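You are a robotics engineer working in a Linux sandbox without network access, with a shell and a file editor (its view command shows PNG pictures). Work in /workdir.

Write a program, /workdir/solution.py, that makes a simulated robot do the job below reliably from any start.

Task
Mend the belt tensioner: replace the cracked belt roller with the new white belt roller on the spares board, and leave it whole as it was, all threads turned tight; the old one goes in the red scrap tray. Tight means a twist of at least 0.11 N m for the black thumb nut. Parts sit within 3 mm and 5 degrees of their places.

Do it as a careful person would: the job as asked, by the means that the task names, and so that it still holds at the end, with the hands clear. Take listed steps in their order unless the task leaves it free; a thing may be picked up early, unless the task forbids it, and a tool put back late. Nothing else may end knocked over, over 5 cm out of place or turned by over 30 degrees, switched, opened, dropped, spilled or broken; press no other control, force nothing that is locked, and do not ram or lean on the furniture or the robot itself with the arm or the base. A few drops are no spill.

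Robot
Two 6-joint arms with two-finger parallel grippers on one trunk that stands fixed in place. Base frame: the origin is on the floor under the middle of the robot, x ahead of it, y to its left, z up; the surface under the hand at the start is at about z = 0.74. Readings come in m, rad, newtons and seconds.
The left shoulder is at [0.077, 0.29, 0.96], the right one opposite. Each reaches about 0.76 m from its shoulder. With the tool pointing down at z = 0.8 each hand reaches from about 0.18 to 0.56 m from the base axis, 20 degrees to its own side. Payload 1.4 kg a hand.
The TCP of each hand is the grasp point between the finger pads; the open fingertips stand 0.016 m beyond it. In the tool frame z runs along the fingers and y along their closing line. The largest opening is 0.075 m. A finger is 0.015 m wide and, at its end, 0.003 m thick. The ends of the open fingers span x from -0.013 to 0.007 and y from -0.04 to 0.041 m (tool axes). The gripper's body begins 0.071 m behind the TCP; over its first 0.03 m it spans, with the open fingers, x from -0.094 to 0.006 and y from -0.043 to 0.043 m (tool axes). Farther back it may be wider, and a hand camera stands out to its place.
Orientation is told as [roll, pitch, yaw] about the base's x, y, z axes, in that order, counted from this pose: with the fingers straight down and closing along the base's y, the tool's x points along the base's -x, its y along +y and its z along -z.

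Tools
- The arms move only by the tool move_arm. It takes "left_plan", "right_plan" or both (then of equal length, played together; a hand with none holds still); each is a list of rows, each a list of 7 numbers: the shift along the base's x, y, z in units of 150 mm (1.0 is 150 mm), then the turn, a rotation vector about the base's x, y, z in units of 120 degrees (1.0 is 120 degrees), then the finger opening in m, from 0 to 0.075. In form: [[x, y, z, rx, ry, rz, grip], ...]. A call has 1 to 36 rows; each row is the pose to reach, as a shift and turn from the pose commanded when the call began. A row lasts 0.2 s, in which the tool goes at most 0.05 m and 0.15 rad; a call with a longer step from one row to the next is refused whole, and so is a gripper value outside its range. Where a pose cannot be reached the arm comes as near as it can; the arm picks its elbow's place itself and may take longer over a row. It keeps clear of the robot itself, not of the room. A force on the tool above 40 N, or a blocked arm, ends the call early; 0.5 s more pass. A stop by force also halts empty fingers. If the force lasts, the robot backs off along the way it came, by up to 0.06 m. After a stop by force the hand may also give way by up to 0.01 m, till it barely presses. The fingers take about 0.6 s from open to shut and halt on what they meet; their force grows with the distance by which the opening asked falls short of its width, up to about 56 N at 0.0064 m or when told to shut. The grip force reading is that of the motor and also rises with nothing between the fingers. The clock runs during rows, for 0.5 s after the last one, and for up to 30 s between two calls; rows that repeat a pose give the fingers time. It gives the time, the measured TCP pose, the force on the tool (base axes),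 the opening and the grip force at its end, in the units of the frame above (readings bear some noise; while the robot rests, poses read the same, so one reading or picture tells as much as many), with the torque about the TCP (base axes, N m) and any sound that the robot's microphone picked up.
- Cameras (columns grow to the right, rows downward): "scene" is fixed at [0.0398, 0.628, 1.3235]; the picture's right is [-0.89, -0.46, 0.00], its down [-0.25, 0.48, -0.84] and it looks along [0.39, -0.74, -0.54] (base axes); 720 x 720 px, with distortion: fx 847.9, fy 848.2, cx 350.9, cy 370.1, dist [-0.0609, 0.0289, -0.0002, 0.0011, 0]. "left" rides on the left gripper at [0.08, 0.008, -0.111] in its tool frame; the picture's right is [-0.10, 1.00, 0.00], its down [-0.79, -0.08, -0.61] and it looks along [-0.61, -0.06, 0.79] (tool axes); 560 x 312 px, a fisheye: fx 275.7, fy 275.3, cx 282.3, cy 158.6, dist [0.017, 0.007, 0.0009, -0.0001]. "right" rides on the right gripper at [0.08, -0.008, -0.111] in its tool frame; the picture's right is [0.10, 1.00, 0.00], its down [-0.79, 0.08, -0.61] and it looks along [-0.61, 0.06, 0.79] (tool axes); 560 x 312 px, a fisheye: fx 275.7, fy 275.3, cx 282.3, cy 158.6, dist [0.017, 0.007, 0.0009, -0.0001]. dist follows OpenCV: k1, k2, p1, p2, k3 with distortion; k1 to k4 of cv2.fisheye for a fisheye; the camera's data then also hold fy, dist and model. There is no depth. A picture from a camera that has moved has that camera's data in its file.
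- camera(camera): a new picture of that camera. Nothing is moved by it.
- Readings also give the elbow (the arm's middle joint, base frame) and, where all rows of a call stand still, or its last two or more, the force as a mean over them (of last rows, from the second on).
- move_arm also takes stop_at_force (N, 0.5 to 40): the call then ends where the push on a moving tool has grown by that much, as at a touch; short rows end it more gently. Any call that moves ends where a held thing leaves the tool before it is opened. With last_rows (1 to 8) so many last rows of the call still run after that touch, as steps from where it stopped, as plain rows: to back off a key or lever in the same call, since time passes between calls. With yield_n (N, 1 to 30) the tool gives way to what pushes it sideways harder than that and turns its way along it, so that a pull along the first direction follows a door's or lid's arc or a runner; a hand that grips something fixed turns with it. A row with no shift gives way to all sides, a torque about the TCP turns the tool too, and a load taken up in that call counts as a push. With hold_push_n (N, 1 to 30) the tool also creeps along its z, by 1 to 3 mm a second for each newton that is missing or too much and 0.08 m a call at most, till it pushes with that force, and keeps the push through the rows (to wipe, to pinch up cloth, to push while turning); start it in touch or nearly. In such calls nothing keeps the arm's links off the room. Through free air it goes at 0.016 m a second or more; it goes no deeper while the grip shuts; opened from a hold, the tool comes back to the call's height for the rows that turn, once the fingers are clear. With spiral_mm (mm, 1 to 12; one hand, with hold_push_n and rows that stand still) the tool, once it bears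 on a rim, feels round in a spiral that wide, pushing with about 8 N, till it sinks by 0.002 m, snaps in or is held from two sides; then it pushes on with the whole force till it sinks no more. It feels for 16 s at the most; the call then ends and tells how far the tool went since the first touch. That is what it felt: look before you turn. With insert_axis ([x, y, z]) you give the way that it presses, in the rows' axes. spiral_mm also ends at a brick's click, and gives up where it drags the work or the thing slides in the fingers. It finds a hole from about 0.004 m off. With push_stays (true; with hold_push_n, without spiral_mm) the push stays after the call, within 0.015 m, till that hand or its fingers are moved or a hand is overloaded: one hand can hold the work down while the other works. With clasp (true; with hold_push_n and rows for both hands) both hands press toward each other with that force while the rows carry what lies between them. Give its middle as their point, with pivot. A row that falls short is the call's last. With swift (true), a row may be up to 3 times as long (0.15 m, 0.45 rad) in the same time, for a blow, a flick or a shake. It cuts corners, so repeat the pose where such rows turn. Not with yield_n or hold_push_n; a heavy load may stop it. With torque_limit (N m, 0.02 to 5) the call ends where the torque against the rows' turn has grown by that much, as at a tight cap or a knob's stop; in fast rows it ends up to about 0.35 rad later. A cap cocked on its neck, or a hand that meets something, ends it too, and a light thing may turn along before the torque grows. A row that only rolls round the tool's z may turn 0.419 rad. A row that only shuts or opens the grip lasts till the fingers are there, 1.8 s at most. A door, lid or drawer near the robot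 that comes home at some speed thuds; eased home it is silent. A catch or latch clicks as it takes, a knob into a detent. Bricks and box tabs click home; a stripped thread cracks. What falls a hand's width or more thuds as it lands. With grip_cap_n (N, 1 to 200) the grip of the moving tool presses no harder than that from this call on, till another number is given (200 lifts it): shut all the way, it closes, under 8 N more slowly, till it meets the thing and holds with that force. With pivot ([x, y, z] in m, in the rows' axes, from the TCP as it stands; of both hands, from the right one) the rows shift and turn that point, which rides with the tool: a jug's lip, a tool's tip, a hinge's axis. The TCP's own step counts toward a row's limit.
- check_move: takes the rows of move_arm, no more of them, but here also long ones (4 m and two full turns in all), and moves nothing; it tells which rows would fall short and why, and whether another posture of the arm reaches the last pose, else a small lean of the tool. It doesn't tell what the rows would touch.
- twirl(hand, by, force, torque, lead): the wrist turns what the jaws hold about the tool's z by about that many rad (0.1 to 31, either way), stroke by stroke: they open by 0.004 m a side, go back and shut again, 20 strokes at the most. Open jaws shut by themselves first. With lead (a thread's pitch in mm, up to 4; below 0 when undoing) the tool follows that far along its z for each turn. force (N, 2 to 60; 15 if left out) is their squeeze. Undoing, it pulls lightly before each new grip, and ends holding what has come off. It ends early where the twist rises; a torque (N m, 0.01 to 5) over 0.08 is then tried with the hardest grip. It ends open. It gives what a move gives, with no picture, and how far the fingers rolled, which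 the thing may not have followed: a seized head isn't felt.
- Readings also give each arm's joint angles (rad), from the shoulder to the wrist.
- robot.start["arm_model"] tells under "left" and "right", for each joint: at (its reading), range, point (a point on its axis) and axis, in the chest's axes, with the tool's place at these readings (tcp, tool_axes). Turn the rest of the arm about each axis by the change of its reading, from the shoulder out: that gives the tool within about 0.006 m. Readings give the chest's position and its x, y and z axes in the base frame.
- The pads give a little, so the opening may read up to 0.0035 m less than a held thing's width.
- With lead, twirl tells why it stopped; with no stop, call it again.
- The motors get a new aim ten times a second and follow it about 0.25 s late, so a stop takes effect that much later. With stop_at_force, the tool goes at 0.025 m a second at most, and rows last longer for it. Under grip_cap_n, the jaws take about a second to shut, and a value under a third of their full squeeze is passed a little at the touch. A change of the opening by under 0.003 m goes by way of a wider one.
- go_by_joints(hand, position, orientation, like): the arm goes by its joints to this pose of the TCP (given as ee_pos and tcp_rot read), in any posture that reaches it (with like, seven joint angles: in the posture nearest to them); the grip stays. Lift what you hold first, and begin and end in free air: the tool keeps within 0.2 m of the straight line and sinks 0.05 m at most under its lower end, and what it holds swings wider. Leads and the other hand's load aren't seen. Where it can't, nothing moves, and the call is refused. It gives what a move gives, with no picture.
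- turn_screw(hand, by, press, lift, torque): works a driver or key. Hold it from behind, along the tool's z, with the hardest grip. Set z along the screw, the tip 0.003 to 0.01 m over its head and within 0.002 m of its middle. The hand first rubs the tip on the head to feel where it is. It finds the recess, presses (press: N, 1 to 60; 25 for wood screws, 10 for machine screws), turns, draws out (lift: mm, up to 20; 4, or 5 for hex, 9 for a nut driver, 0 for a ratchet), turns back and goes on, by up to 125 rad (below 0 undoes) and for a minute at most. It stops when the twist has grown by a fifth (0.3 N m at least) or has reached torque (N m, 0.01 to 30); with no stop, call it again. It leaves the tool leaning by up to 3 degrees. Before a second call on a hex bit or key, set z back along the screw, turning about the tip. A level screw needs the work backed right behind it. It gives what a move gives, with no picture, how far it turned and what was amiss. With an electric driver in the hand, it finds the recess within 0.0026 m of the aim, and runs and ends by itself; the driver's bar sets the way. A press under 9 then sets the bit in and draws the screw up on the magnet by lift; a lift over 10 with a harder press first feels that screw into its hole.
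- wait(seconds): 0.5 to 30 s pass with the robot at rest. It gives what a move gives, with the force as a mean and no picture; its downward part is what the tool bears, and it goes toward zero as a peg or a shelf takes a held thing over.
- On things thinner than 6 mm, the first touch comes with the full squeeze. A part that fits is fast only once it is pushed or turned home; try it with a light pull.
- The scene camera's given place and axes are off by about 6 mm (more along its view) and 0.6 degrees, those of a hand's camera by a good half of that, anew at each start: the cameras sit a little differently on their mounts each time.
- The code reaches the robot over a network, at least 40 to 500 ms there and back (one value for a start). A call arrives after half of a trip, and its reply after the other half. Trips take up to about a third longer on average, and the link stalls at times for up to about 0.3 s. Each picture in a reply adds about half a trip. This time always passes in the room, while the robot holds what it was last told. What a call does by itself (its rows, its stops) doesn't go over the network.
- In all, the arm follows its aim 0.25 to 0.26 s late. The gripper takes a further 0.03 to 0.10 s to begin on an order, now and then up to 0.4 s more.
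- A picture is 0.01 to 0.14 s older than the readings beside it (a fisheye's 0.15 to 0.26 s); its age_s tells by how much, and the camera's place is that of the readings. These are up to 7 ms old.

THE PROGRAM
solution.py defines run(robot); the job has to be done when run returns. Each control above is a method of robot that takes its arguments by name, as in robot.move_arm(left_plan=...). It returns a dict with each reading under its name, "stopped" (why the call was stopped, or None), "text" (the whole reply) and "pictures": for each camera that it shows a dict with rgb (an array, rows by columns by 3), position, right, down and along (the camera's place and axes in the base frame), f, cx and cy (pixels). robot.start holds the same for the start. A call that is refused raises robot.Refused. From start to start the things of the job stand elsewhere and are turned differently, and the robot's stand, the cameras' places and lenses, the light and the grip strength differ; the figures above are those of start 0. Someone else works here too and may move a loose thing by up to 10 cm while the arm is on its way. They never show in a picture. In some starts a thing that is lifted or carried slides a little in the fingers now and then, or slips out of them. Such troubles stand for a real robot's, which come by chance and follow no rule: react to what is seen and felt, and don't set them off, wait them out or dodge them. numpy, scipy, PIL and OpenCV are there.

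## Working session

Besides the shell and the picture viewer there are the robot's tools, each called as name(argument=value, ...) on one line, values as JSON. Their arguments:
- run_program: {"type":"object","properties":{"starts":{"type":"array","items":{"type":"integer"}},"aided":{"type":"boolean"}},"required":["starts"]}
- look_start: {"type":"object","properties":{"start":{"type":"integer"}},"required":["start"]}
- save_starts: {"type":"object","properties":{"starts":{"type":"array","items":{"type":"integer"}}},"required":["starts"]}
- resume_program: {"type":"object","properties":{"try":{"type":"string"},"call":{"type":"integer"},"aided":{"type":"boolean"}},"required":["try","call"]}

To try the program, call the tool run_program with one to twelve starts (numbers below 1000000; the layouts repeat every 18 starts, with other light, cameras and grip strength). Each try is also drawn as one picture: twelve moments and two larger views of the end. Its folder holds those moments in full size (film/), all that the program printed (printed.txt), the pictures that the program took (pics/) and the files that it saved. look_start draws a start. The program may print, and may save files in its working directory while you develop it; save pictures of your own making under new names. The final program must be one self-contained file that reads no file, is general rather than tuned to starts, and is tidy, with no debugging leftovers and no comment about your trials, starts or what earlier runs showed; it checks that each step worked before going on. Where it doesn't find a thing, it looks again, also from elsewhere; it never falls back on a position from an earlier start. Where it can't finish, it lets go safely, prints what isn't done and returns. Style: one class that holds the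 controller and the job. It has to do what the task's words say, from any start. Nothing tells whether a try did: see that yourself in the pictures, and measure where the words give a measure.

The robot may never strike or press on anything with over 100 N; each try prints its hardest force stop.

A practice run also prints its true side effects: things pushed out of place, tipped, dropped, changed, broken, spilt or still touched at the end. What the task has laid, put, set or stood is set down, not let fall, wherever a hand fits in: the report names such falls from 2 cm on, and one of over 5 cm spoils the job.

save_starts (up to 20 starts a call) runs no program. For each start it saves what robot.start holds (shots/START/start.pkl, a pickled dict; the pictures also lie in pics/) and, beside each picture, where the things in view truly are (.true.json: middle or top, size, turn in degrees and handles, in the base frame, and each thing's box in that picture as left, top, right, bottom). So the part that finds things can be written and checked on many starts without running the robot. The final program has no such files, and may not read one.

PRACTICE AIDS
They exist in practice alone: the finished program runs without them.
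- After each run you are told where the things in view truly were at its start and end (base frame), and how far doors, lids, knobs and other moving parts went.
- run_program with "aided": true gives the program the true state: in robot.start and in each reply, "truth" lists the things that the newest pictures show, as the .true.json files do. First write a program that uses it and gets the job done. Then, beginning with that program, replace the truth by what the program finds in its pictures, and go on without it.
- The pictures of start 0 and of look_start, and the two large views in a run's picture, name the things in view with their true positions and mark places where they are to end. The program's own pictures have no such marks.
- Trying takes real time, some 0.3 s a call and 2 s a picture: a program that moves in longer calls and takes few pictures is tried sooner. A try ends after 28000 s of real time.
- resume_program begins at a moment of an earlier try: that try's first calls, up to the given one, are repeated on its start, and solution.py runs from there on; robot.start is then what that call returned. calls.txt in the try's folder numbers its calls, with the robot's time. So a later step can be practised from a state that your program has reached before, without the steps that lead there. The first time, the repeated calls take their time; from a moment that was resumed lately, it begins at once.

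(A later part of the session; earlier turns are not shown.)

```bash
cd /workdir && sed -n 1,520p dev/job.py
```

```text
"""Mend the belt tensioner: swap its cracked roller for the new one.

The arms' readings are off by centimetres, so the hand cameras guide every step.
Edge models of the things are fitted to the pictures, and each sight of the
tensioner also refines an error model of the arm that looked.

Lengths are in m and angles in rad. A pose is a 4 x 4 matrix in the base frame;
a thing's own frame stands on the middle of its underside.
"""
from collections import namedtuple
from functools import lru_cache, partial
from types import SimpleNamespace

import cv2
import numpy as np
from numpy.linalg import inv, norm
from scipy.ndimage import distance_transform_edt, gaussian_filter1d, maximum_filter
from scipy.spatial.transform import Rotation

DEG = np.pi / 180
ORIGIN = np.zeros(3)
UP = np.array([0.0, 0.0, 1.0])
FINGERS_DOWN = np.diag([-1.0, 1.0, -1.0])

# ---------------------------------------------------------------- the things

# An upright prism with a rounded rectangular outline. Where it has a cue, its
# outline is sought in pictures: cue . rgb is greater inside than outside.
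Solid = namedtuple("Solid", "x y half_x half_y radius bottom top cue weight front",
                   defaults=(None, 1.0, True))
# A thing is searched for by the colour and shape of its patch, then fitted by its solids.
Thing = namedtuple("Thing", "name colour patch solids")


def disc(x, y, radius, *rest):
    return Solid(x, y, radius, radius, radius, *rest)


def stacked(solids, x, z):
    return tuple(s._replace(x=x, bottom=s.bottom + z, top=s.top + z) for s in solids)


ANY, DARK, BLUE, NOT_BLUE = (0, 0, 0), (-0.33, -0.33, -0.33), (0, 0, 1), (0, 0, -1)
RED, NOT_RED, YELLOW, GREY = (1, -1, 0), (-1, 0, 0), (1, 0, -1), (0.95, -1.05, -0.05)

# Mean and spread of log(r / g), log(b / g) and log(g), all relative to the table.
TABLE_COLOUR = (0, 0, -0.05), (0.05, 0.05, 0.3)
ORANGE = (0.57, -0.62, -0.15), (0.13, 0.15, 0.4)
SCARLET = (1.0, -0.1, -0.8), (0.2, 0.15, 0.5)
WOOD = (0.19, -0.26, 0.15), (0.06, 0.07, 0.3)
WHITE = (0.08, -0.05, 0.42), (0.08, 0.08, 0.2)
BROWN = (0.2, -0.35, -0.25), (0.08, 0.1, 0.35)
BLACK = (0.09, -0.03, -1.1), (0.1, 0.1, 0.35)
SHADE = 0.8   # by how much the hand's shadow lowers log(g)

TABLE_Z = 0.74
POST_X = 0.038        # the cracked roller's post, along the tensioner
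ROLLER_SEAT = 0.043   # heights on that post, above the table
NUT_SEAT = 0.064      # also the top of the shoulder that the roller slides over
STUD_TOP = 0.073
THREAD_LENGTH = 0.0065
PITCH = 0.001
TIGHT_TWIST = 0.11
LOOSENING_GRIP = 40
ATTEMPTS = 8

SPOOL = (disc(0, 0, 0.018, 0, 0.0025), disc(0, 0, 0.015, 0.0025, 0.0175),
         disc(0, 0, 0.018, 0.0175, 0.02))
NEW_ROLLER = Thing("white roller", WHITE, disc(0, 0, 0.018, 0, 0.018), SPOOL + (
    disc(0, 0, 0.018, 0.0025, 0.0025, BLUE, 0.5), disc(0, 0, 0.018, 0.02, 0.02, ANY),
    disc(0, 0, 0.0055, 0.02, 0.02, NOT_BLUE)))
OLD_ROLLER = Thing("cracked roller", BROWN, disc(0, 0, 0.02, 0, 0.012), (
    disc(0, 0, 0.018, 0, 0.0025, ANY), SPOOL[1], SPOOL[2],
    disc(0, 0, 0.018, 0.02, 0.02, ANY), disc(0, 0, 0.0055, 0.02, 0.02, DARK, 0.5)))
NUT = Thing("thumb nut", BLACK, disc(0, 0, 0.014, 0, 0.01), (
    disc(0, 0, 0.008, 0, 0.0047), disc(0, 0, 0.0128, 0.0047, 0.016, DARK, 0.7),
    disc(0, 0, 0.005, 0.0163, 0.0163, YELLOW)))
PLATE = Solid(0, 0, 0.0619, 0.0219, 0.008, 0.0338, 0.04, RED)
TENSIONER = Thing("tensioner", ORANGE, PLATE, (
    Solid(0, 0, 0.08, 0.05, 0.005, 0, 0.0117, GREY, 0.3, False),
    Solid(0, 0, 0.075, 0.02, 0.001, 0.012, 0.034), PLATE,
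    disc(0, -0.012, 0.004, 0.0406, 0.0406, NOT_RED), disc(0, 0.012, 0.004, 0.0406, 0.0406, NOT_RED),
    *stacked(SPOOL, -POST_X, ROLLER_SEAT), *stacked(NUT.solids, -POST_X, NUT_SEAT),
    disc(POST_X, 0, 0.018, 0.04, 0.063), disc(POST_X, 0, 0.013, 0.063, 0.087)))
TRAY = Thing("scrap tray", SCARLET, Solid(0, 0, 0.065, 0.055, 0.005, 0, 0.018),
             (Solid(0, 0, 0.065, 0.055, 0.005, 0, 0.03, RED),))
TRAY_FLOOR = 0.004
TRAY_WALLS = (Solid(0, 0, 0.065, 0.055, 0, 0, TRAY_FLOOR),
              *(Solid(x, 0, 0.003, 0.055, 0, 0, 0.03) for x in (-0.062, 0.062)),
              *(Solid(0, y, 0.065, 0.003, 0, 0, 0.03) for y in (-0.052, 0.052)))
BOARD = Thing("spares board", WOOD, Solid(0, 0, 0.055, 0.055, 0.001, 0, 0.009),
              (Solid(0, 0, 0.055, 0.055, 0.001, 0.009, 0.009, YELLOW),
               Solid(0, 0, 0.055, 0.055, 0.001, 0, 0.009), disc(0, 0, 0.004, 0.009, 0.015)))

# How a part is held: its width, the grasp point's height on it, the squeeze and the opening.
Hold = namedtuple("Hold", "width height force opening")
HOLDS = {NUT: Hold(0.0256, 0.0125, 25, 0.042), NEW_ROLLER: Hold(0.036, 0.017, 45, 0.056),
         OLD_ROLLER: Hold(0.036, 0.017, 45, 0.056)}

# ---------------------------------------------------------------- the hands

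JOINTS = [0, 1, 3, 4, 5, 6]
ROW_UNITS = np.repeat([0.15, 120 * DEG], 3)
# An arm's errors: each joint's offset and scale, then a shift and turn of the tool.
ARM_SPREAD = np.repeat([0.035, 0.015, 0.002, 0.005], [6, 6, 3, 3])
TRAVEL_HEIGHT = 0.125
FULLY_OPEN = 0.075
GRASP_POINT = np.array([-0.001, 0.0, 0.007])
BODY = np.array([(x, y, z) for x in (-0.094, 0.008) for y in np.linspace(-0.07, 0.07, 5)
                 for z in (-0.066, -0.1)])
LEANS = np.arange(5, 41, 5) * DEG       # of the fingers, away from the robot
SWINGS = np.arange(-90, 91, 10) * DEG   # of the hand, from straight out
# Silhouettes of the left hand's two open fingers in mm: the outer edge as
# (thickness, z) at x = 6, the pad's slanted edge as (x, z). The right hand mirrors them.
FINGER_BACKS = {
    -1: [(3.23, 11.91), (4.56, 4.55), (6.05, -4.11), (7.53, -11.97), (10.54, -19.24),
         (14.73, -29.2), (18.52, -38.26)],
    1: [(4.13, 8.21), (5.64, 0.04), (7.02, -8.7), (9.73, -17.07), (13.05, -24.63),
        (17.28, -34.87), (21.24, -44.32)]}
FINGER_PADS = {
    -1: [(-4.27, 15.05), (-6.32, 13.55), (-11.16, 8.05), (-15.79, 3.05), (-20.87, -3.95),
         (-24.8, -9.97), (-30.79, -18.96)],
    1: [(-2.85, 13.7), (-5.4, 12.18), (-10.08, 6.66), (-14.91, 1.65), (-19.51, -5.36),
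        (-22.85, -11.36), (-28.14, -20.36)]}
# Places to look from, for the left hand: x, y, height above the table, lean, heading.
LOOKOUTS = [(0.27, 0.16, 0.25, 0, 0), (0.30, 0.05, 0.24, 0, -15 * DEG),
            (0.30, 0.30, 0.25, 0, -10 * DEG), (0.39, 0.16, 0.21, 5 * DEG, -20 * DEG),
            (0.33, 0.08, 0.21, 0, -70 * DEG)]
STAND = (0.18, 0.88)   # the robot's own stand reaches this far ahead and this high
PARKING = (0.28, 0.36, 0.26, 0, 0)

# The table as a map of square cells.
CELL = 0.002
MAP_X, MAP_Y = np.meshgrid(np.arange(0.12, 0.76, CELL), np.arange(-0.56, 0.56, CELL), indexing="ij")
MAP = np.dstack([MAP_X, MAP_Y])
WORK_AREA = (MAP_X > 0.2) & (MAP_X < 0.55) & (np.abs(MAP_Y) < 0.4)

Setback = type("Setback", (Exception,), {"__doc__": "A step went wrong and has to be begun again."})

# ---------------------------------------------------------------- geometry


def turn(vector):
    return cv2.Rodrigues(np.array(vector, float))[0]


def frame(axes=np.eye(3), origin=ORIGIN):
    pose = np.eye(4)
    pose[:3, :3], pose[:3, 3] = axes, origin
    return pose


def carry(pose, points):
    return np.asarray(points) @ pose[:3, :3].T + pose[:3, 3]


def raised(pose, height):
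    return frame(origin=height * UP) @ pose


def moved(pose, step, about=ORIGIN):
    """The pose shifted by step[:3] and turned by step[3:] about a point of its own frame."""
    axes, pivot = turn(step[3:]), carry(pose, about)
    return frame(axes, pivot - axes @ pivot + step[:3]) @ pose


def gap(goal, pose, about=ORIGIN):
    """The step with which moved() takes the pose to the goal."""
    return np.r_[carry(goal, about) - carry(pose, about),
                 Rotation.from_matrix(goal[:3, :3] @ pose[:3, :3].T).as_rotvec()]


def slant(pose):
    return np.arccos(np.clip(pose[2, 2], -1, 1))


def swivel(start, end):
    """The least rotation from one unit vector to another."""
    axis = np.cross(start, end)
    return turn(axis / (norm(axis) + 1e-12) * np.arctan2(norm(axis), start @ end))


def hand_axes(lean, heading):
    return turn(heading * UP) @ turn([0, -lean, 0]) @ FINGERS_DOWN


def line(start, end, pace=0.03):
    step = gap(end, start)
    count = int(np.ceil(max(norm(step[:3]) / pace, norm(step[3:]) / 0.12, 1)))
    return [moved(start, step * k / count) for k in range(1, count + 1)]


def forward(chain, joints):
    """The tool's pose at these joint angles, and the joints' axes and points."""
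    pose, axes, points = np.eye(4), [], []
    for axis, point, angle in zip(chain.axes, chain.points, joints - chain.zero):
        axes.append(pose[:3, :3] @ axis)
        points.append(carry(pose, point))
        rotation = turn(axis * angle)
        pose = pose @ frame(rotation, point - rotation @ point)
    return pose @ chain.tool, np.array(axes), np.array(points)


def backward(chain, goal, joints):
    """Joint angles that bring the tool as near to the goal as it comes, and the rest of the way."""
    for _ in range(14):
        pose, axes, points = forward(chain, joints)
        miss = gap(goal, pose)
        if norm(miss) < 2e-4:
            break
        rates = np.c_[np.cross(axes, pose[:3, 3] - points), axes].T
        step = rates.T @ np.linalg.solve(rates @ rates.T + 1e-5 * np.eye(6), miss)
        joints = joints + step * min(1, 0.5 / np.abs(step).max())
    return joints, norm(miss)


def grip_on(part, lean):
    """The part's pose in the frame of a tool that holds it with this lean."""
    axes = hand_axes(lean, 0)
    return inv(frame(axes, HOLDS[part].height * UP - axes @ GRASP_POINT))


def finger_corners(opening):
    """The corners of the two fingers, in the tool frame."""
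    corners = np.array([(7, 0, 16), (7, 4, 14), (-6, 0, 16), (-12, 0, 9), (-60, 0, -65),
                        (7, 25, -50), (7, 27, -70), (7, 0, -70)]) / 1000 + [0, opening / 2, 0]
    return corners, corners * [1, -1, 1]


@lru_cache(None)
def hand_points(opening):
    """Points all over the fingers, the gripper's body and its camera, in the tool frame."""
    parts = [np.linspace(corners[a], corners[b], 7) for corners in finger_corners(opening)
             for a, b in ((0, 7), (1, 5), (2, 4), (5, 6))]
    for xs, ys, zs in (((-0.094, 0.008), (-0.05, 0.05), (-0.1, -0.071)),
                       ((0.065, 0.108), (-0.025, 0.025), (-0.14, -0.098))):
        grid = np.meshgrid(np.linspace(*xs, 5), np.linspace(*ys, 5), zs)
        parts.append(np.stack(grid, -1).reshape(-1, 3))
    return np.vstack(parts)

# ---------------------------------------------------------------- solids and their edges


def distance_beside(solid, points):
    """How far points lie outside the solid's outline, seen from above."""
    beyond = (np.abs(points[..., :2] - [solid.x, solid.y])
              - [solid.half_x - solid.radius, solid.half_y - solid.radius])
    return norm(np.maximum(beyond, 0), axis=-1) + np.minimum(beyond.max(-1), 0) - solid.radius


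@lru_cache(None)
def outline(solid):
    """Points round the solid's outline, about 3 mm apart, and their outward normals."""
    straight = np.array([solid.half_x, solid.half_y]) - solid.radius
    arc_count = max(3, round(solid.radius * np.pi / 2 / 0.003))
    points, normals = [], []
    for k, signs in enumerate([(1, 1), (-1, 1), (-1, -1), (1, -1)]):
        angles = (k + (np.arange(arc_count) + 0.5) / arc_count) * np.pi / 2
        normals.append(np.c_[np.cos(angles), np.sin(angles)])
        points.append(straight * signs + solid.radius * normals[-1])
        length = 2 * straight[k % 2]
        count = round(length / 0.003)
        outward = np.array([np.cos((k + 1) * np.pi / 2), np.sin((k + 1) * np.pi / 2)])
        along = np.outer((np.arange(count) + 0.5) * length / max(count, 1), [-outward[1], outward[0]])
        normals.append(np.tile(outward, (count, 1)))
        points.append(straight * signs + solid.radius * outward + along)
    flat = [(0, 0), (0, 1)]
    return np.pad(np.vstack(points) + [solid.x, solid.y], flat), np.pad(np.vstack(normals), flat)


def hides(solid, points, eye):
    """Which points the solid covers, seen from the eye."""
    rays = eye - points
    rise = np.where(np.abs(rays[:, 2:]) < 1e-6, 1e-6, rays[:, 2:])
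    span = np.sort(([solid.bottom, solid.top + 0.0007] - points[:, 2:]) / rise, 1).clip(0, 1)
    steps = span[:, :1] + np.diff(span) * np.linspace(0.02, 1, 14)
    nearest = distance_beside(solid, points[:, None] + steps[..., None] * rays[:, None]).min(1)
    return (np.diff(span)[:, 0] > 1e-4) & (points[:, 2] < solid.top - 1e-4) & (nearest < 0.0007)


def solid_edges(solids, eye):
    """The visible edges, as rows of point, tangent, outward direction, cue and weight."""
    rows = []
    for solid in (s for s in solids if s.cue):
        points, normals = outline(solid)
        facing = (((eye - points) * normals).sum(1) > 0) & (solid.top > solid.bottom)
        points = points + np.outer(np.where(facing, solid.bottom, solid.top), UP)
        edges = np.c_[points, np.cross(UP, normals), normals][~facing | solid.front]
        if solid.half_x == solid.radius and solid.top - solid.bottom > 0.005:
            sight = (eye - [solid.x, solid.y, 0]) * [1, 1, 0]
            angle = np.arccos(min(1, solid.radius / norm(sight)))
            for normal in (turn(sign * angle * UP) @ sight / norm(sight) for sign in (-1, 1)):
                foot = solid.radius * normal + [solid.x, solid.y, 0]
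                heights = np.linspace(solid.bottom + 0.002, solid.top - 0.002, 4)
                edges = np.vstack([edges, [np.r_[foot + z * UP, UP, normal] for z in heights]])
        for other in solids:
            if other is not solid and other.top > other.bottom:
                edges = edges[~hides(other, edges[:, :3], eye)]
        rows.append(np.c_[edges, np.tile([*solid.cue, solid.weight], (len(edges), 1))])
    return np.vstack(rows)


def finger_edges(side):
    """The edges of a hand's open fingers, in the rows of solid_edges()."""
    rows = []
    for finger in (-1, 1):
        outward = np.array([0, side * finger, 0])
        back, pad = np.array(FINGER_BACKS[finger]) / 1000, np.array(FINGER_PADS[finger]) / 1000
        for corners, normal in ((np.outer(back[:, 1], UP) + np.outer(back[:, 0], outward)
                                 + [0.006, 0, 0], outward),
                                (np.insert(pad, 1, 0, axis=1), -outward)):
            corners = corners + outward * FULLY_OPEN / 2
            for start, along in zip(corners, np.diff(corners, axis=0)):
                rows += [np.r_[start + along * share, along / norm(along), normal, DARK, 1]
                         for share in (0.125, 0.375, 0.625, 0.875)]
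    return np.array(rows)

# ---------------------------------------------------------------- pictures


def make_view(picture):
    axes = Rotation.from_matrix(np.array([picture[k] for k in ("right", "down", "along")]).T)
    rgb = picture["rgb"].astype(np.float32)
    return SimpleNamespace(rgb=rgb, pose=frame(axes.as_matrix(), picture["position"]),
                           focal=np.array([picture["f"], picture["fy"]]), lens=picture["dist"],
                           centre=np.array([picture["cx"], picture["cy"]]),
                           blind=np.zeros(rgb.shape[:2], bool))


def project(view, points):
    """The pixels at which a fisheye view shows these points."""
    points = carry(inv(view.pose), points)
    off_axis = norm(points[..., :2], axis=-1, keepdims=True) + 1e-12
    angle = np.arctan2(off_axis, points[..., 2:])
    angle = angle * np.polyval([*view.lens[::-1], 1], angle * angle)
    return points[..., :2] * angle / off_axis * view.focal + view.centre


def sample(image, pixels, outside=0):
    return cv2.remap(image, pixels.astype(np.float32), None, cv2.INTER_LINEAR,
                     borderValue=(outside,) * 3)


def covered(view, hulls, border=3):
    """The pixels covered by the convex hulls of these sets of points."""
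    mask = np.zeros(view.blind.shape, np.uint8)
    for points in hulls:
        pixels = np.round(project(view, points)).astype(np.int32)
        cv2.fillConvexPoly(mask, cv2.convexHull(pixels), 1)
    return cv2.dilate(mask, np.ones((2 * border + 1,) * 2, np.uint8)) > 0


def hulls_of(solids, pose):
    return [carry(pose, np.vstack([outline(s)[0] + z * UP for z in (s.bottom, s.top)])) for s in solids]


def altered(view, **changes):
    return SimpleNamespace(**{**vars(view), **changes})


def blinded(view, hulls, border=3):
    """The view with whatever lies within these hulls left out."""
    return altered(view, blind=view.blind | covered(view, hulls, border))


def likeness(view, colour, shade=0.0):
    """How well each pixel matches the colour, from 0 to 1, if it may lie in so much shade."""
    red, green, blue = np.moveaxis(np.log((view.rgb + 8) / (view.table + 8)), 2, 0)
    off = np.dstack([red - green, blue - green, green]) - colour[0]
    off[..., 2] -= off[..., 2].clip(-shade, 0)
    off /= colour[1]
    return np.exp(-0.5 * (off ** 2).sum(2)).astype(np.float32)


def share_of(view, part, pose):
    """The share of a part's outline that has the part's colour."""
    inside = covered(view, hulls_of(part.solids[1:2], pose), 0) & ~view.blind
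    return np.mean(likeness(view, part.colour, SHADE)[inside] > 0.1) if inside.any() else 0


def mapped(view, image, z):
    """The image laid on the map at this height, and the cells that the view shows."""
    pixels = project(view, np.dstack([MAP, np.full(MAP_X.shape, z)]))
    return sample(image, pixels), sample(view.blind.astype(np.float32), pixels, 1) < 0.01


def ground_cells(view, table, shade=0.0):
    """The map's cells that the view shows as bare table, those of table or wood, and all it shows."""
    bare, shown = mapped(view, likeness(view, TABLE_COLOUR, shade), table)
    wood = mapped(view, likeness(view, WOOD), table)[0]
    return shown & (bare > 0.1), shown & (np.maximum(bare, wood) > 0.1), shown


def candidates(view, thing, table, count=6):
    """Upright poses amid open ground at which the view shows the thing's colour and shape."""
    patch = thing.patch
    like, shown = mapped(view, likeness(view, thing.colour), table + patch.top)
    like = np.where(shown, np.minimum(2 * like, 1), 0.25).astype(np.float32)
    size = int((np.hypot(patch.half_x, patch.half_y) + 0.016) / CELL)
    grid = np.dstack(np.mgrid[-size:size + 1, -size:size + 1]) * CELL
    headings = [0] if patch.radius == patch.half_x else np.arange(-180, 0, 9) * DEG
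    scores = []
    for heading in headings:
        distance = distance_beside(patch, grid @ turn(heading * UP)[:2, :2])
        inside, around = distance < 0, (distance > 0.005) & (distance < 0.016)
        scores.append(cv2.filter2D(like, -1, inside / inside.sum() - around / around.sum()))
    _, ground, shown = ground_cells(view, table)
    ground, shown = (cv2.blur(cells.astype(np.float32), (3 * size,) * 2) for cells in (ground, shown))
    best = np.max(scores, 0) * (ground > 0.25 * shown)
    peaks = np.argwhere((best == maximum_filter(best, size)) & (best > 0.15))
    return [frame(turn(headings[np.argmax([s[i, j] for s in scores])] * UP), [*MAP[i, j], table])
            for i, j in sorted(peaks, key=lambda peak: -best[tuple(peak)])[:count]]


def edges_in_view(view, edges_from, pose):
    """The model's edge points that the view shows, with their pixels and picture normals."""
    edges = edges_from(carry(inv(pose), view.pose[:3, 3]))
    pixels, along, outward = (project(view, carry(pose, edges[:, :3] + 1e-4 * step))
                              for step in (0, edges[:, 3:6], edges[:, 6:9]))
    normals = (along - pixels)[:, ::-1] * [1, -1]
    normals *= np.sign((normals * (outward - pixels)).sum(1, keepdims=True))
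    normals /= norm(normals, axis=1, keepdims=True) + 1e-12
    limit = np.array(view.blind.shape[::-1]) - 4
    column, row = np.round(pixels).clip(0, limit).astype(int).T
    shown = (pixels > 3).all(1) & (pixels < limit).all(1) & ~view.blind[row, column]
    return edges[shown], pixels[shown], normals[shown]


def contrast(slopes, cues):
    """How strongly colour slopes, taken outward across edges, speak for the edges' cues."""
    return np.where(cues.any(-1), -(slopes * cues).sum(-1), 0.5 * norm(slopes, axis=-1))


def slide_onto(view, edges_from, pose, reach):
    """The pose, slid across the picture by up to so many pixels to where its edges show best."""
    edges, pixels, normals = edges_in_view(view, edges_from, pose)
    if not len(edges):
        return pose
    smooth = cv2.GaussianBlur(view.rgb, (0, 0), 1.5)
    across, down = (np.pad(np.gradient(smooth, axis=axis) * ~view.blind[..., None],
                           [(reach, reach), (reach, reach), (0, 0)]) for axis in (1, 0))
    score = 0
    for edge, (column, row), normal in zip(edges, np.round(pixels).astype(int), normals):
        window = np.s_[row:row + 2 * reach + 1, column:column + 2 * reach + 1]
        slopes = across[window] * normal[0] + down[window] * normal[1]
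        score = score + edge[12] * contrast(slopes, edge[9:12]).clip(-2, 5)
    shift = np.array(np.unravel_index(score.argmax(), score.shape))[::-1] - reach
    middle = carry(pose, edges[:, :3].mean(0))
    sideways = np.linalg.svd([middle - view.pose[:3, 3]])[2][1:]
    rates = (project(view, middle + 0.001 * sideways) - project(view, middle)) / 0.001
    return frame(origin=np.linalg.solve(rates.T, shift) @ sideways) @ pose


def fit(view, edges_from, pose, spread, prior=None, about=ORIGIN, reaches=(8, 6, 4, 3, 2.5, 2.5)):
    """Fit a model's edges to the view, holding it to the prior pose within the spread.

    Gives the pose, the share of the edges that was found, their number and the
    information that they hold about the pose.
    """
    prior = pose if prior is None else prior
    stiffness = 1 / np.square(spread)
    for reach in reaches:
        edges, pixels, normals = edges_in_view(view, edges_from, pose)
        if len(edges) < 12:
            return SimpleNamespace(pose=pose, quality=0.0, count=0, information=np.diag(stiffness))
        steps = np.arange(-reach - 3, reach + 3.01, 0.5)
        lines = pixels[:, None] + steps[:, None] * normals[:, None]
        lines = lines.clip(1, np.array(view.blind.shape[::-1]) - 2)
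        profiles = sum(sample(view.rgb, lines + side * normals[:, None, ::-1] * [1, -1])
                       for side in (-1, 0, 1)) / 3
        strength = contrast(2 * gaussian_filter1d(profiles, 1.4, axis=1, order=1), edges[:, None, 9:12])
        peaks = (strength == maximum_filter(strength, (1, 3))) & (np.abs(steps) <= reach)
        scores = np.where(peaks, strength * np.exp(-0.5 * (steps / reach) ** 2), 0)
        rows, best = np.arange(len(edges)), scores.argmax(1).clip(1, len(steps) - 2)
        before, peak, after = (strength[rows, best + k] for k in (-1, 0, 1))
        offsets = steps[best] + (0.25 * (before - after)
                                 / np.minimum(before - 2 * peak + after, -1e-6)).clip(-0.5, 0.5)
        found = ((scores[rows, best] - 1) / 4).clip(0, 1)

        def misses(trial):
            return ((project(view, carry(trial, edges[:, :3])) - pixels) * normals).sum(1) - offsets

        for scale, power in ((0.5, 1), (0.22, 1), (0.22, 2), (0.22, 2)):
            miss = misses(pose)
            rates = np.array([misses(moved(pose, 1e-4 * e, about)) - miss for e in np.eye(6)]) / 1e-4
            weighted = rates * found * edges[:, 12] / (1 + (miss / (reach * scale)) ** 2) ** power
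            information = weighted @ rates.T + np.diag(stiffness)
            pull = weighted @ miss + gap(pose, prior, about) * stiffness
            pose = moved(pose, -np.linalg.solve(information, pull), about)
    quality = np.average((np.abs(misses(pose)) < 1) & (found > 0.2), weights=edges[:, 12])
    return SimpleNamespace(pose=pose, quality=quality, count=len(edges), information=information)


def fit_thing(view, thing, pose, spread, slide=0):
    """Fit a thing that is expected at the pose, first sliding it by up to so many pixels."""
    edges_from = partial(solid_edges, thing.solids)
    start = slide_onto(view, edges_from, pose, slide) if slide else pose
    return fit(view, edges_from, start, spread, pose, thing.patch.top * UP)


def spread_of(sideways, height, tilt, spin=0.2):
    return np.array([sideways, sideways, height, tilt, tilt, spin])

# ---------------------------------------------------------------- the controller and the job


class Mender:
    def __init__(self, robot):
        self.robot, self.reading = robot, robot.start
        self.hands = [self.make_hand("left", 1, np.s_[4:22]), self.make_hand("right", -1, np.s_[22:40])]
        # The tensioner's place and heading, followed by the errors of the two arms.
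        self.estimate = np.r_[0, 0, TABLE_Z, 0, np.zeros(36)]
        self.doubt = np.diag(np.r_[0, 0, 0.005, 0, ARM_SPREAD, ARM_SPREAD] ** 2)
        self.heading_known = False
        self.stack = {}    # the heights of the parts on the post
        self.places = {}   # the poses of all other things
        self.bare = np.zeros(MAP_X.shape, bool)
        self.tight = False

    def make_hand(self, name, side, terms):
```

```bash
cd /workdir && sed -n 520,900p dev/job.py
```

```text
    def make_hand(self, name, side, terms):
        model = self.reading["arm_model"][name]
        chest = frame(np.transpose(self.reading["chest axes"]), self.reading["chest position"])
        axes = np.array(model["axis"])[JOINTS] @ chest[:3, :3].T
        tool_axes = Rotation.from_matrix(np.transpose(model["tool_axes"])).as_matrix()
        chain = SimpleNamespace(axes=axes / norm(axes, axis=1, keepdims=True),
                                points=carry(chest, model["point"])[JOINTS],
                                zero=np.array(model["at"])[JOINTS],
                                tool=chest @ frame(tool_axes, model["tcp"]))
        hand = SimpleNamespace(name=name, side=side, terms=terms, chain=chain,
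                               limits=np.array(model["range"])[JOINTS], opening=FULLY_OPEN,
                               mount=None, held=None, grip=None, parked=False, balked=[])
        hand.command = hand.last_fix = self.read(hand)
        return hand

    # ------------------------------------------------------------ where things are

    def read(self, hand):
        """The tool's pose as the motors tell it."""
        axes = Rotation.from_euler("xyz", self.reading[f"{hand.name}_tcp_rot"]).as_matrix()
        return frame(axes @ FINGERS_DOWN, self.reading[f"{hand.name}_ee_pos"])

    def joints(self, hand):
        return np.array(self.reading[f"{hand.name}_joint angles"])[JOINTS]

    def width(self, hand):
        return self.reading[f"{hand.name}_gripper_width"]

    def twist(self, hand):
        return self.reading[f"{hand.name}_torque"][2]

    def correction(self, hand, joints, change=0):
        """What takes the pose that is read at these joint angles to the true one."""
        offset, scale, rest = (self.estimate + change)[hand.terms].reshape(3, 6)
        true = forward(hand.chain, joints + offset + scale * (joints - hand.chain.zero))[0]
        return moved(true, rest) @ inv(forward(hand.chain, joints)[0])

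    def tool(self, hand):
        return self.correction(hand, self.joints(hand)) @ self.read(hand)

    def solve(self, hand, goal):
        """The joint readings at which the tool is truly at the goal, and by how much it misses."""
        offset, scale, _ = self.estimate[hand.terms].reshape(3, 6)
        zero = hand.chain.zero
        joints, miss = backward(hand.chain, goal, zero)
        return zero + (joints - offset - zero) / (1 + scale), miss

    def aim(self, hand, goal):
        return inv(self.correction(hand, self.solve(hand, goal)[0])) @ goal

    @property
    def table(self):
        return self.estimate[2]

    def tensioner(self, change=0):
        x, y, z, heading = (self.estimate + change)[:4]
        return frame(turn(heading * UP), [x, y, z])

    def on_post(self, height):
        return self.tensioner() @ frame(origin=[POST_X, 0, height])

    def pose_of(self, thing):
        return self.on_post(self.stack[thing]) if thing in self.stack else self.places[thing]

    def held_height(self, hand):
        """How high above the table the held part's underside is."""
        return (self.tool(hand) @ hand.grip)[2, 3] - self.table

    def holds(self, hand, part):
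        return -0.005 < self.width(hand) - HOLDS[part].width < 0.003

    def obstacles(self):
        """Every known solid on the table, with the pose of the thing that it belongs to."""
        things = {TENSIONER: self.tensioner(), **self.places}
        return [(solid, pose) for thing, pose in things.items()
                for solid in (TRAY_WALLS if thing is TRAY else thing.solids) if solid.top > solid.bottom]

    def in_tray(self, part):
        if part not in self.places or TRAY not in self.places:
            return False
        middle = carry(inv(self.places[TRAY]) @ self.places[part], part.patch.top / 2 * UP)
        return distance_beside(TRAY.patch, middle) < -0.01

    # ------------------------------------------------------------ moving

    def play(self, hand, poses, opening=None, **options):
        """Command the arm through these poses. Tells whether it was stopped on the way."""
        hand.opening = hand.opening if opening is None else opening
        for first in range(0, len(poses), 36):
            batch = poses[first:first + 36]
            rows = [[*(gap(pose, hand.command) / ROW_UNITS).tolist(), hand.opening] for pose in batch]
            self.reading = self.robot.move_arm(**{f"{hand.name}_plan": rows}, **options)
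            stopped = self.reading["stopped"] or "out of reach" in self.reading["text"]
            hand.command = self.read(hand) if stopped else batch[-1]
            if stopped:
                return True
        return False

    def check_hold(self, hand):
        if hand.held and not self.holds(hand, hand.held):
            raise Setback(f"the {hand.held.name} slipped out of the fingers")

    def move(self, hand, goals, opening=None, pace=0.03, lag=ORIGIN, rest=3, **options):
        """Take the tool through these true poses and let it come to rest."""
        poses = [hand.command]
        for goal in goals:
            poses += line(poses[-1], frame(origin=lag) @ self.aim(hand, goal), pace)
        stopped = self.play(hand, poses[1:] + poses[-1:] * rest, opening, **options)
        self.check_hold(hand)
        if stopped and not options:
            hand.balked.append(goals[-1])
            raise Setback(f"the {hand.name} arm was stopped")
        return stopped

    def lag(self, hand):
        return hand.command[:3, 3] - self.read(hand)[:3, 3]

    def glide(self, hand, goal, opening=None):
        """A short, slow move that makes up for how far the soft arm trails its command."""
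        self.move(hand, [goal], opening, pace=0.006, lag=self.lag(hand))

    def travel(self, hand, goal, opening=None):
        """Go to the goal above everything on the table, with the other arm out of the way."""
        for other in self.hands:
            if other is not hand:
                self.park(other)
        self.cross(hand, goal, opening)

    def cross(self, hand, goal, opening=None):
        hand.parked = False
        ends = [raised(pose, max(0, self.table + TRAVEL_HEIGHT - pose[2, 3]))
                for pose in (self.tool(hand), goal)]
        self.move(hand, ends + [goal], opening)
        if norm(self.lag(hand)) > 0.008 and self.strain(hand, goal) < np.inf:
            hand.command = self.read(hand)

    def station(self, hand, x, y, height, lean, heading):
        return frame(hand_axes(lean, hand.side * heading), [x, hand.side * y, self.table + height])

    def park(self, hand):
        if not hand.parked:
            self.cross(hand, self.station(hand, *PARKING))
            hand.parked = True

    def press(self, hand, rows, force=3, **options):
        """Let the held part sink with a light push, or with options feel for its hole."""
        if not self.play(hand, [hand.command] * rows, insert_axis=[0, 0, -1], hold_push_n=force, **options):
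            # The push leaves the command deeper than told; a stop sets it to the reading.
            self.play(hand, [raised(hand.command, 0.001 * k) for k in range(1, 7)], stop_at_force=0.5)
            hand.command = self.read(hand)
        self.check_hold(hand)

    def clamp(self, hand, part, force=None):
        """Shut the fingers on the part, which centres it between them, and note how it sits."""
        seen, middle = inv(self.tool(hand)) @ self.pose_of(part), HOLDS[part].height * UP
        axes = hand_axes(np.arctan2(-seen[0, 2], -seen[2, 2]), 0).T
        hand.grip = frame(axes, carry(seen, middle) * [1, 0, 1] - axes @ middle)
        self.play(hand, [hand.command], 0.0, grip_cap_n=force or HOLDS[part].force)
        if not self.holds(hand, part):
            self.play(hand, [hand.command] * 3)
        if not self.holds(hand, part):
            raise Setback(f"the fingers missed the {part.name}")

    def release(self, hand, part):
        hand.held = None
        self.play(hand, [hand.command], HOLDS[part].opening)

    # ------------------------------------------------------------ planning

    def facing(self, hand, pose, swing):
        """A round part's pose, spun so that it heads away from the arm's base by the swing."""
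        x, y = pose[:2, 3] - hand.chain.points[0, :2]
        return frame(swivel(UP, pose[:3, 2]) @ turn((np.arctan2(y, x) + swing) * UP), pose[:3, 3])

    def strain(self, hand, goal):
        """How awkward a pose is for the arm; infinite if it is out of reach."""
        joints, miss = self.solve(hand, goal)
        links = np.diff(forward(hand.chain, joints)[2][1:4], axis=0)
        stretch = norm(links.sum(0)) / norm(links, axis=1).sum()
        room = min((joints - hand.limits[:, 0]).min(), (hand.limits[:, 1] - joints).min())
        if miss > 0.001 or stretch > 0.975 or room < 0.08:
            return np.inf
        read, _, points = forward(hand.chain, joints)
        stand = min((carry(read, hand_points(FULLY_OPEN))[:, ::2] - STAND).max(1).min(),
                    points[3, 0] - STAND[0] - 0.02)
        balked = sum(np.exp(-norm(gap(goal, pose) / np.repeat([0.04, 0.3], 3))) for pose in hand.balked)
        return (np.exp((stretch - 0.94) / 0.025) + 2 * np.exp(-room / 0.15) + 2 * np.exp(-stand / 0.012)
                + 0.2 * joints[-1] ** 2 + 10 * balked)

    def crowding(self, part, pose, tool):
        """How near a hand round the part comes to other things; infinite if it would touch them."""
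        points = hand_points(HOLDS[part].opening)
        margins = 0.08 * norm(points - GRASP_POINT, axis=1) - 0.004
        points, middle = carry(tool, points), carry(pose, part.patch.top / 2 * UP)
        gaps = [(points[:, 2] - min(pose[2, 3], middle[2] - 0.005) - margins).min()]
        for solid, place in self.obstacles():
            local = carry(inv(place), np.vstack([points, middle]))
            beside = distance_beside(solid, local)
            if beside[-1] > 0 and place[2, 3] + solid.top > pose[2, 3]:
                over = np.maximum(local[:-1, 2] - solid.top, 0)
                gaps.append((np.hypot(np.maximum(beside[:-1], 0), over) - margins.clip(0.002)).min())
        return np.inf if min(gaps) < 0 else 2 * np.exp(-gaps[0] / 0.004) + 4 * np.exp(-min(gaps[1:], default=1) / 0.01)

    def cost(self, hand, part, pose, grip, swing):
        """The cost of having the part in this grip at this pose, with the hand swung so far."""
        pose = self.facing(hand, pose, swing)
        tool = pose @ inv(grip)
        cost = self.crowding(part, pose, tool)
        for height in (0, 0.04):
            if cost < np.inf:
                cost += self.strain(hand, raised(tool, height)) / 2
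        return cost + ((np.pi - slant(tool) - 10 * DEG) / (25 * DEG)) ** 2

    def best_swing(self, hand, part, pose, grip):
        return min((self.cost(hand, part, pose, grip, swing), swing) for swing in SWINGS[::2])

    def plan_carry(self, part, goal):
        """The hand, grip and swing with which to pick the part up so that it can be put at the goal."""
        plans = []
        for hand in self.hands:
            for grip in (grip_on(part, lean) for lean in LEANS):
                cost, swing = self.best_swing(hand, part, self.pose_of(part), grip)
                if cost < np.inf:
                    plans.append((cost + self.best_swing(hand, part, goal, grip)[0], hand, grip, swing))
        cost, *plan = min(plans, key=lambda plan: plan[0], default=[np.inf])
        return plan if cost < np.inf else None

    def plan_strokes(self, hands, grips):
        """The hand, the grip and the range of swings with which to turn the nut on the post."""
        plans = []
        for hand in hands:
            for grip in grips:
                costs = [self.cost(hand, NUT, self.on_post(NUT_SEAT), grip, swing) for swing in SWINGS]
                plans += [(np.mean(costs[first:first + span + 1]) + 30 / span, hand, grip,
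                           SWINGS[first], SWINGS[first + span])
                          for span in range(3, 14) for first in range(len(SWINGS) - span)]
        cost, *plan = min(plans, key=lambda plan: plan[0])
        if cost == np.inf:
            raise Setback("no hand can turn the thumb nut where it is")
        return plan

    def free_spot(self, hand, part, grip):
        """A bare place on the table that this hand reaches, and if possible the other one too."""
        room = distance_transform_edt(self.bare) * CELL
        for solid, place in self.obstacles():
            room = np.minimum(room, distance_beside(solid, carry(inv(place), np.dstack([MAP, room]))))
        costs = (norm(MAP - self.on_post(0)[:2, 3], axis=2) / 0.1 + 8 * np.exp(-room / 0.03))[::10, ::10]
        costs[room[::10, ::10] < 0.035] = np.inf
        spots = []
        for index in np.argsort(costs, axis=None)[:40]:
            spot = frame(origin=[*MAP[::10, ::10].reshape(-1, 2)[index], self.table])
            cost = costs.flat[index] + self.best_swing(hand, part, spot, grip)[0]
            others = [self.cost(other, part, spot, grip_on(part, 20 * DEG), 0) for other in self.hands]
            spots.append((cost + min(max(others), 3) / 2, spot))
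        cost, spot = min(spots, key=lambda spot: spot[0])
        if cost == np.inf:
            raise Setback(f"there is no room to put the {part.name} down")
        return spot

    # ------------------------------------------------------------ seeing

    def shoot(self, hand):
        view = make_view(self.robot.camera(camera=hand.name)["pictures"][hand.name])
        view.hand, view.joints, view.read = hand, self.joints(hand), self.read(hand)
        view.opening, view.pose = self.width(hand), inv(view.read) @ view.pose
        return view

    def calibrate(self, hand, views):
        """Find from the open fingers how the camera sits on the hand."""
        edges = finger_edges(hand.side)
        sights = [fit(view, lambda eye: edges, np.eye(4), np.repeat([0.003, 0.004], 3),
                      reaches=(12, 8, 5, 3, 2.5)) for view in views]
        steps = [gap(sight.pose, np.eye(4)) for sight in sights if sight.quality > 0.7]
        if not steps:
            raise Setback(f"the {hand.name} camera does not show its fingers")
        hand.mount = inv(moved(np.eye(4), np.median(steps, axis=0))) @ views[0].pose

    def develop(self, view):
        """The view from its true place, with the hand left out and the table's colour noted."""
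        hand = view.hand
        tool = self.correction(hand, view.joints) @ view.read
        view = altered(view, pose=tool @ hand.mount, tool=tool)
        view = blinded(view, [carry(tool, points) for points in (*finger_corners(view.opening), BODY)])
        rgb, shown = mapped(view, view.rgb, self.table)
        return altered(view, table=np.median(rgb[shown & WORK_AREA], axis=0))

    def unobstructed(self, view, thing, pose):
        """The view without the held part and without whatever stands before a thing at this pose."""
        hand, hulls = view.hand, []
        if hand.held:
            hulls += hulls_of(hand.held.solids, view.tool @ hand.grip)
        middle = carry(pose, thing.patch.top * UP)
        for solid, place in self.obstacles():
            foot = carry(inv(place), middle)
            eye = carry(inv(place), view.pose[:3, 3])
            nearer = distance_beside(solid, eye) < norm((eye - foot)[:2]) - 0.01
            if thing is not TENSIONER and thing not in self.stack and nearer \
                    and distance_beside(solid, foot) > 0.005 and solid.top > 0.01 \
                    and place is not self.places.get(thing):
                hulls += hulls_of([solid], place)
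        return blinded(view, hulls)

    def sight_tensioner(self, view, slide):
        view = self.unobstructed(view, TENSIONER, self.tensioner())
        return fit_thing(view, TENSIONER, self.tensioner(), spread_of(0.02, 0.02, 0.1), slide)

    def fix(self, shot, slide):
        """Refine the arm's errors and the tensioner's place from a shot. Tells whether it was seen."""
        hand, view = shot.hand, self.develop(shot)
        sight = self.sight_tensioner(view, slide)
        if sight.quality < 0.7 or sight.count < 60:
            return False
        read = inv(self.correction(hand, shot.joints)) @ sight.pose

        def miss(change):
            return gap(self.correction(hand, shot.joints, change) @ read, self.tensioner(change),
                       PLATE.top * UP)

        step = gap(shot.read, hand.last_fix)
        way = min(1, norm(step[:3]) / 0.1 + norm(step[3:]))
        drift = np.zeros(40)
        drift[[0, 1, 3]] = np.square([0.0002, 0.0002, 0.002])
        drift[hand.terms][12:] = np.repeat([0.0005 ** 2 + way * 0.0015 ** 2, 0.001 ** 2 + way * 0.003 ** 2], 3)
        ray = np.r_[sight.pose[:3, 3] - view.pose[:3, 3], ORIGIN]
        noise = (inv(sight.information) * (2 + ((1 - sight.quality) / 0.05) ** 2)
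                 + np.diag(np.repeat([0.0002, 0.002], 3) ** 2) + np.outer(ray, ray) * 0.004 ** 2)
        misses = miss(0)
        rates = np.transpose([miss(1e-5 * unit) - misses for unit in np.eye(40)]) / 1e-5
        for shove in (0, 1):
            drift[[0, 1, 3]] += shove * np.square([0.03, 0.03, 0.3])
            doubt = self.doubt + np.diag(drift)
            weight = inv(rates @ doubt @ rates.T + noise)
            if misses @ weight @ misses < 40 and (not shove or sight.count > 90):
                gain = doubt @ rates.T @ weight
                change = -gain @ misses
                self.estimate += change - gain @ (miss(change) - misses - rates @ change)
                self.doubt, hand.last_fix = doubt - gain @ rates @ doubt, shot.read
                return True
        return False

    def look(self, hand, slide=10):
        """A new view, after following the held part and the tensioner in it."""
        shot = self.shoot(hand)
        if hand.held:
            self.follow_grip(self.develop(shot))
        fixed = self.fix(shot, slide)
        return altered(self.develop(shot), fixed=fixed)

    def look_at_post(self, hand):
        view = self.look(hand)
        if not view.fixed:
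            raise Setback("the tensioner is not where it was")
        return view

    def follow_grip(self, view):
        """Find how the held part sits now; it can slide between the pads and pivot about them."""
        hand = view.hand
        sight = fit_thing(altered(view, pose=hand.mount), hand.held, hand.grip,
                          np.array([0.002, 0.0005, 0.001, 0.02, 0.1, 0.02]), 10)
        if sight.quality > 0.5:
            hand.grip = sight.pose

    def sight_loose(self, view, thing, pose, slide):
        """Fit a thing that lies about. One that is nearly level stands flat."""
        view = self.unobstructed(view, thing, pose)
        sight = fit_thing(view, thing, pose, spread_of(0.02, 0.005, 0.3 if thing in HOLDS else 0.02), slide)
        if slant(sight.pose) < 9 * DEG:
            level = frame(swivel(sight.pose[:3, 2], UP) @ sight.pose[:3, :3], sight.pose[:3, 3])
            sight = fit_thing(view, thing, level, spread_of(0.01, 0.002, 0.002))
        return sight

    def locate(self, view, thing, slide=0):
        """Find a thing anew, near where it is thought to be."""
        if thing in self.stack:
            if not view.fixed:
                raise Setback("the tensioner is not where it was")
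            if thing is not NUT:
                return
            sight = fit_thing(view, thing, self.pose_of(thing), spread_of(0.0005, 0.004, 0.01))
            self.stack[thing] = sight.pose[2, 3] - self.table
        else:
```

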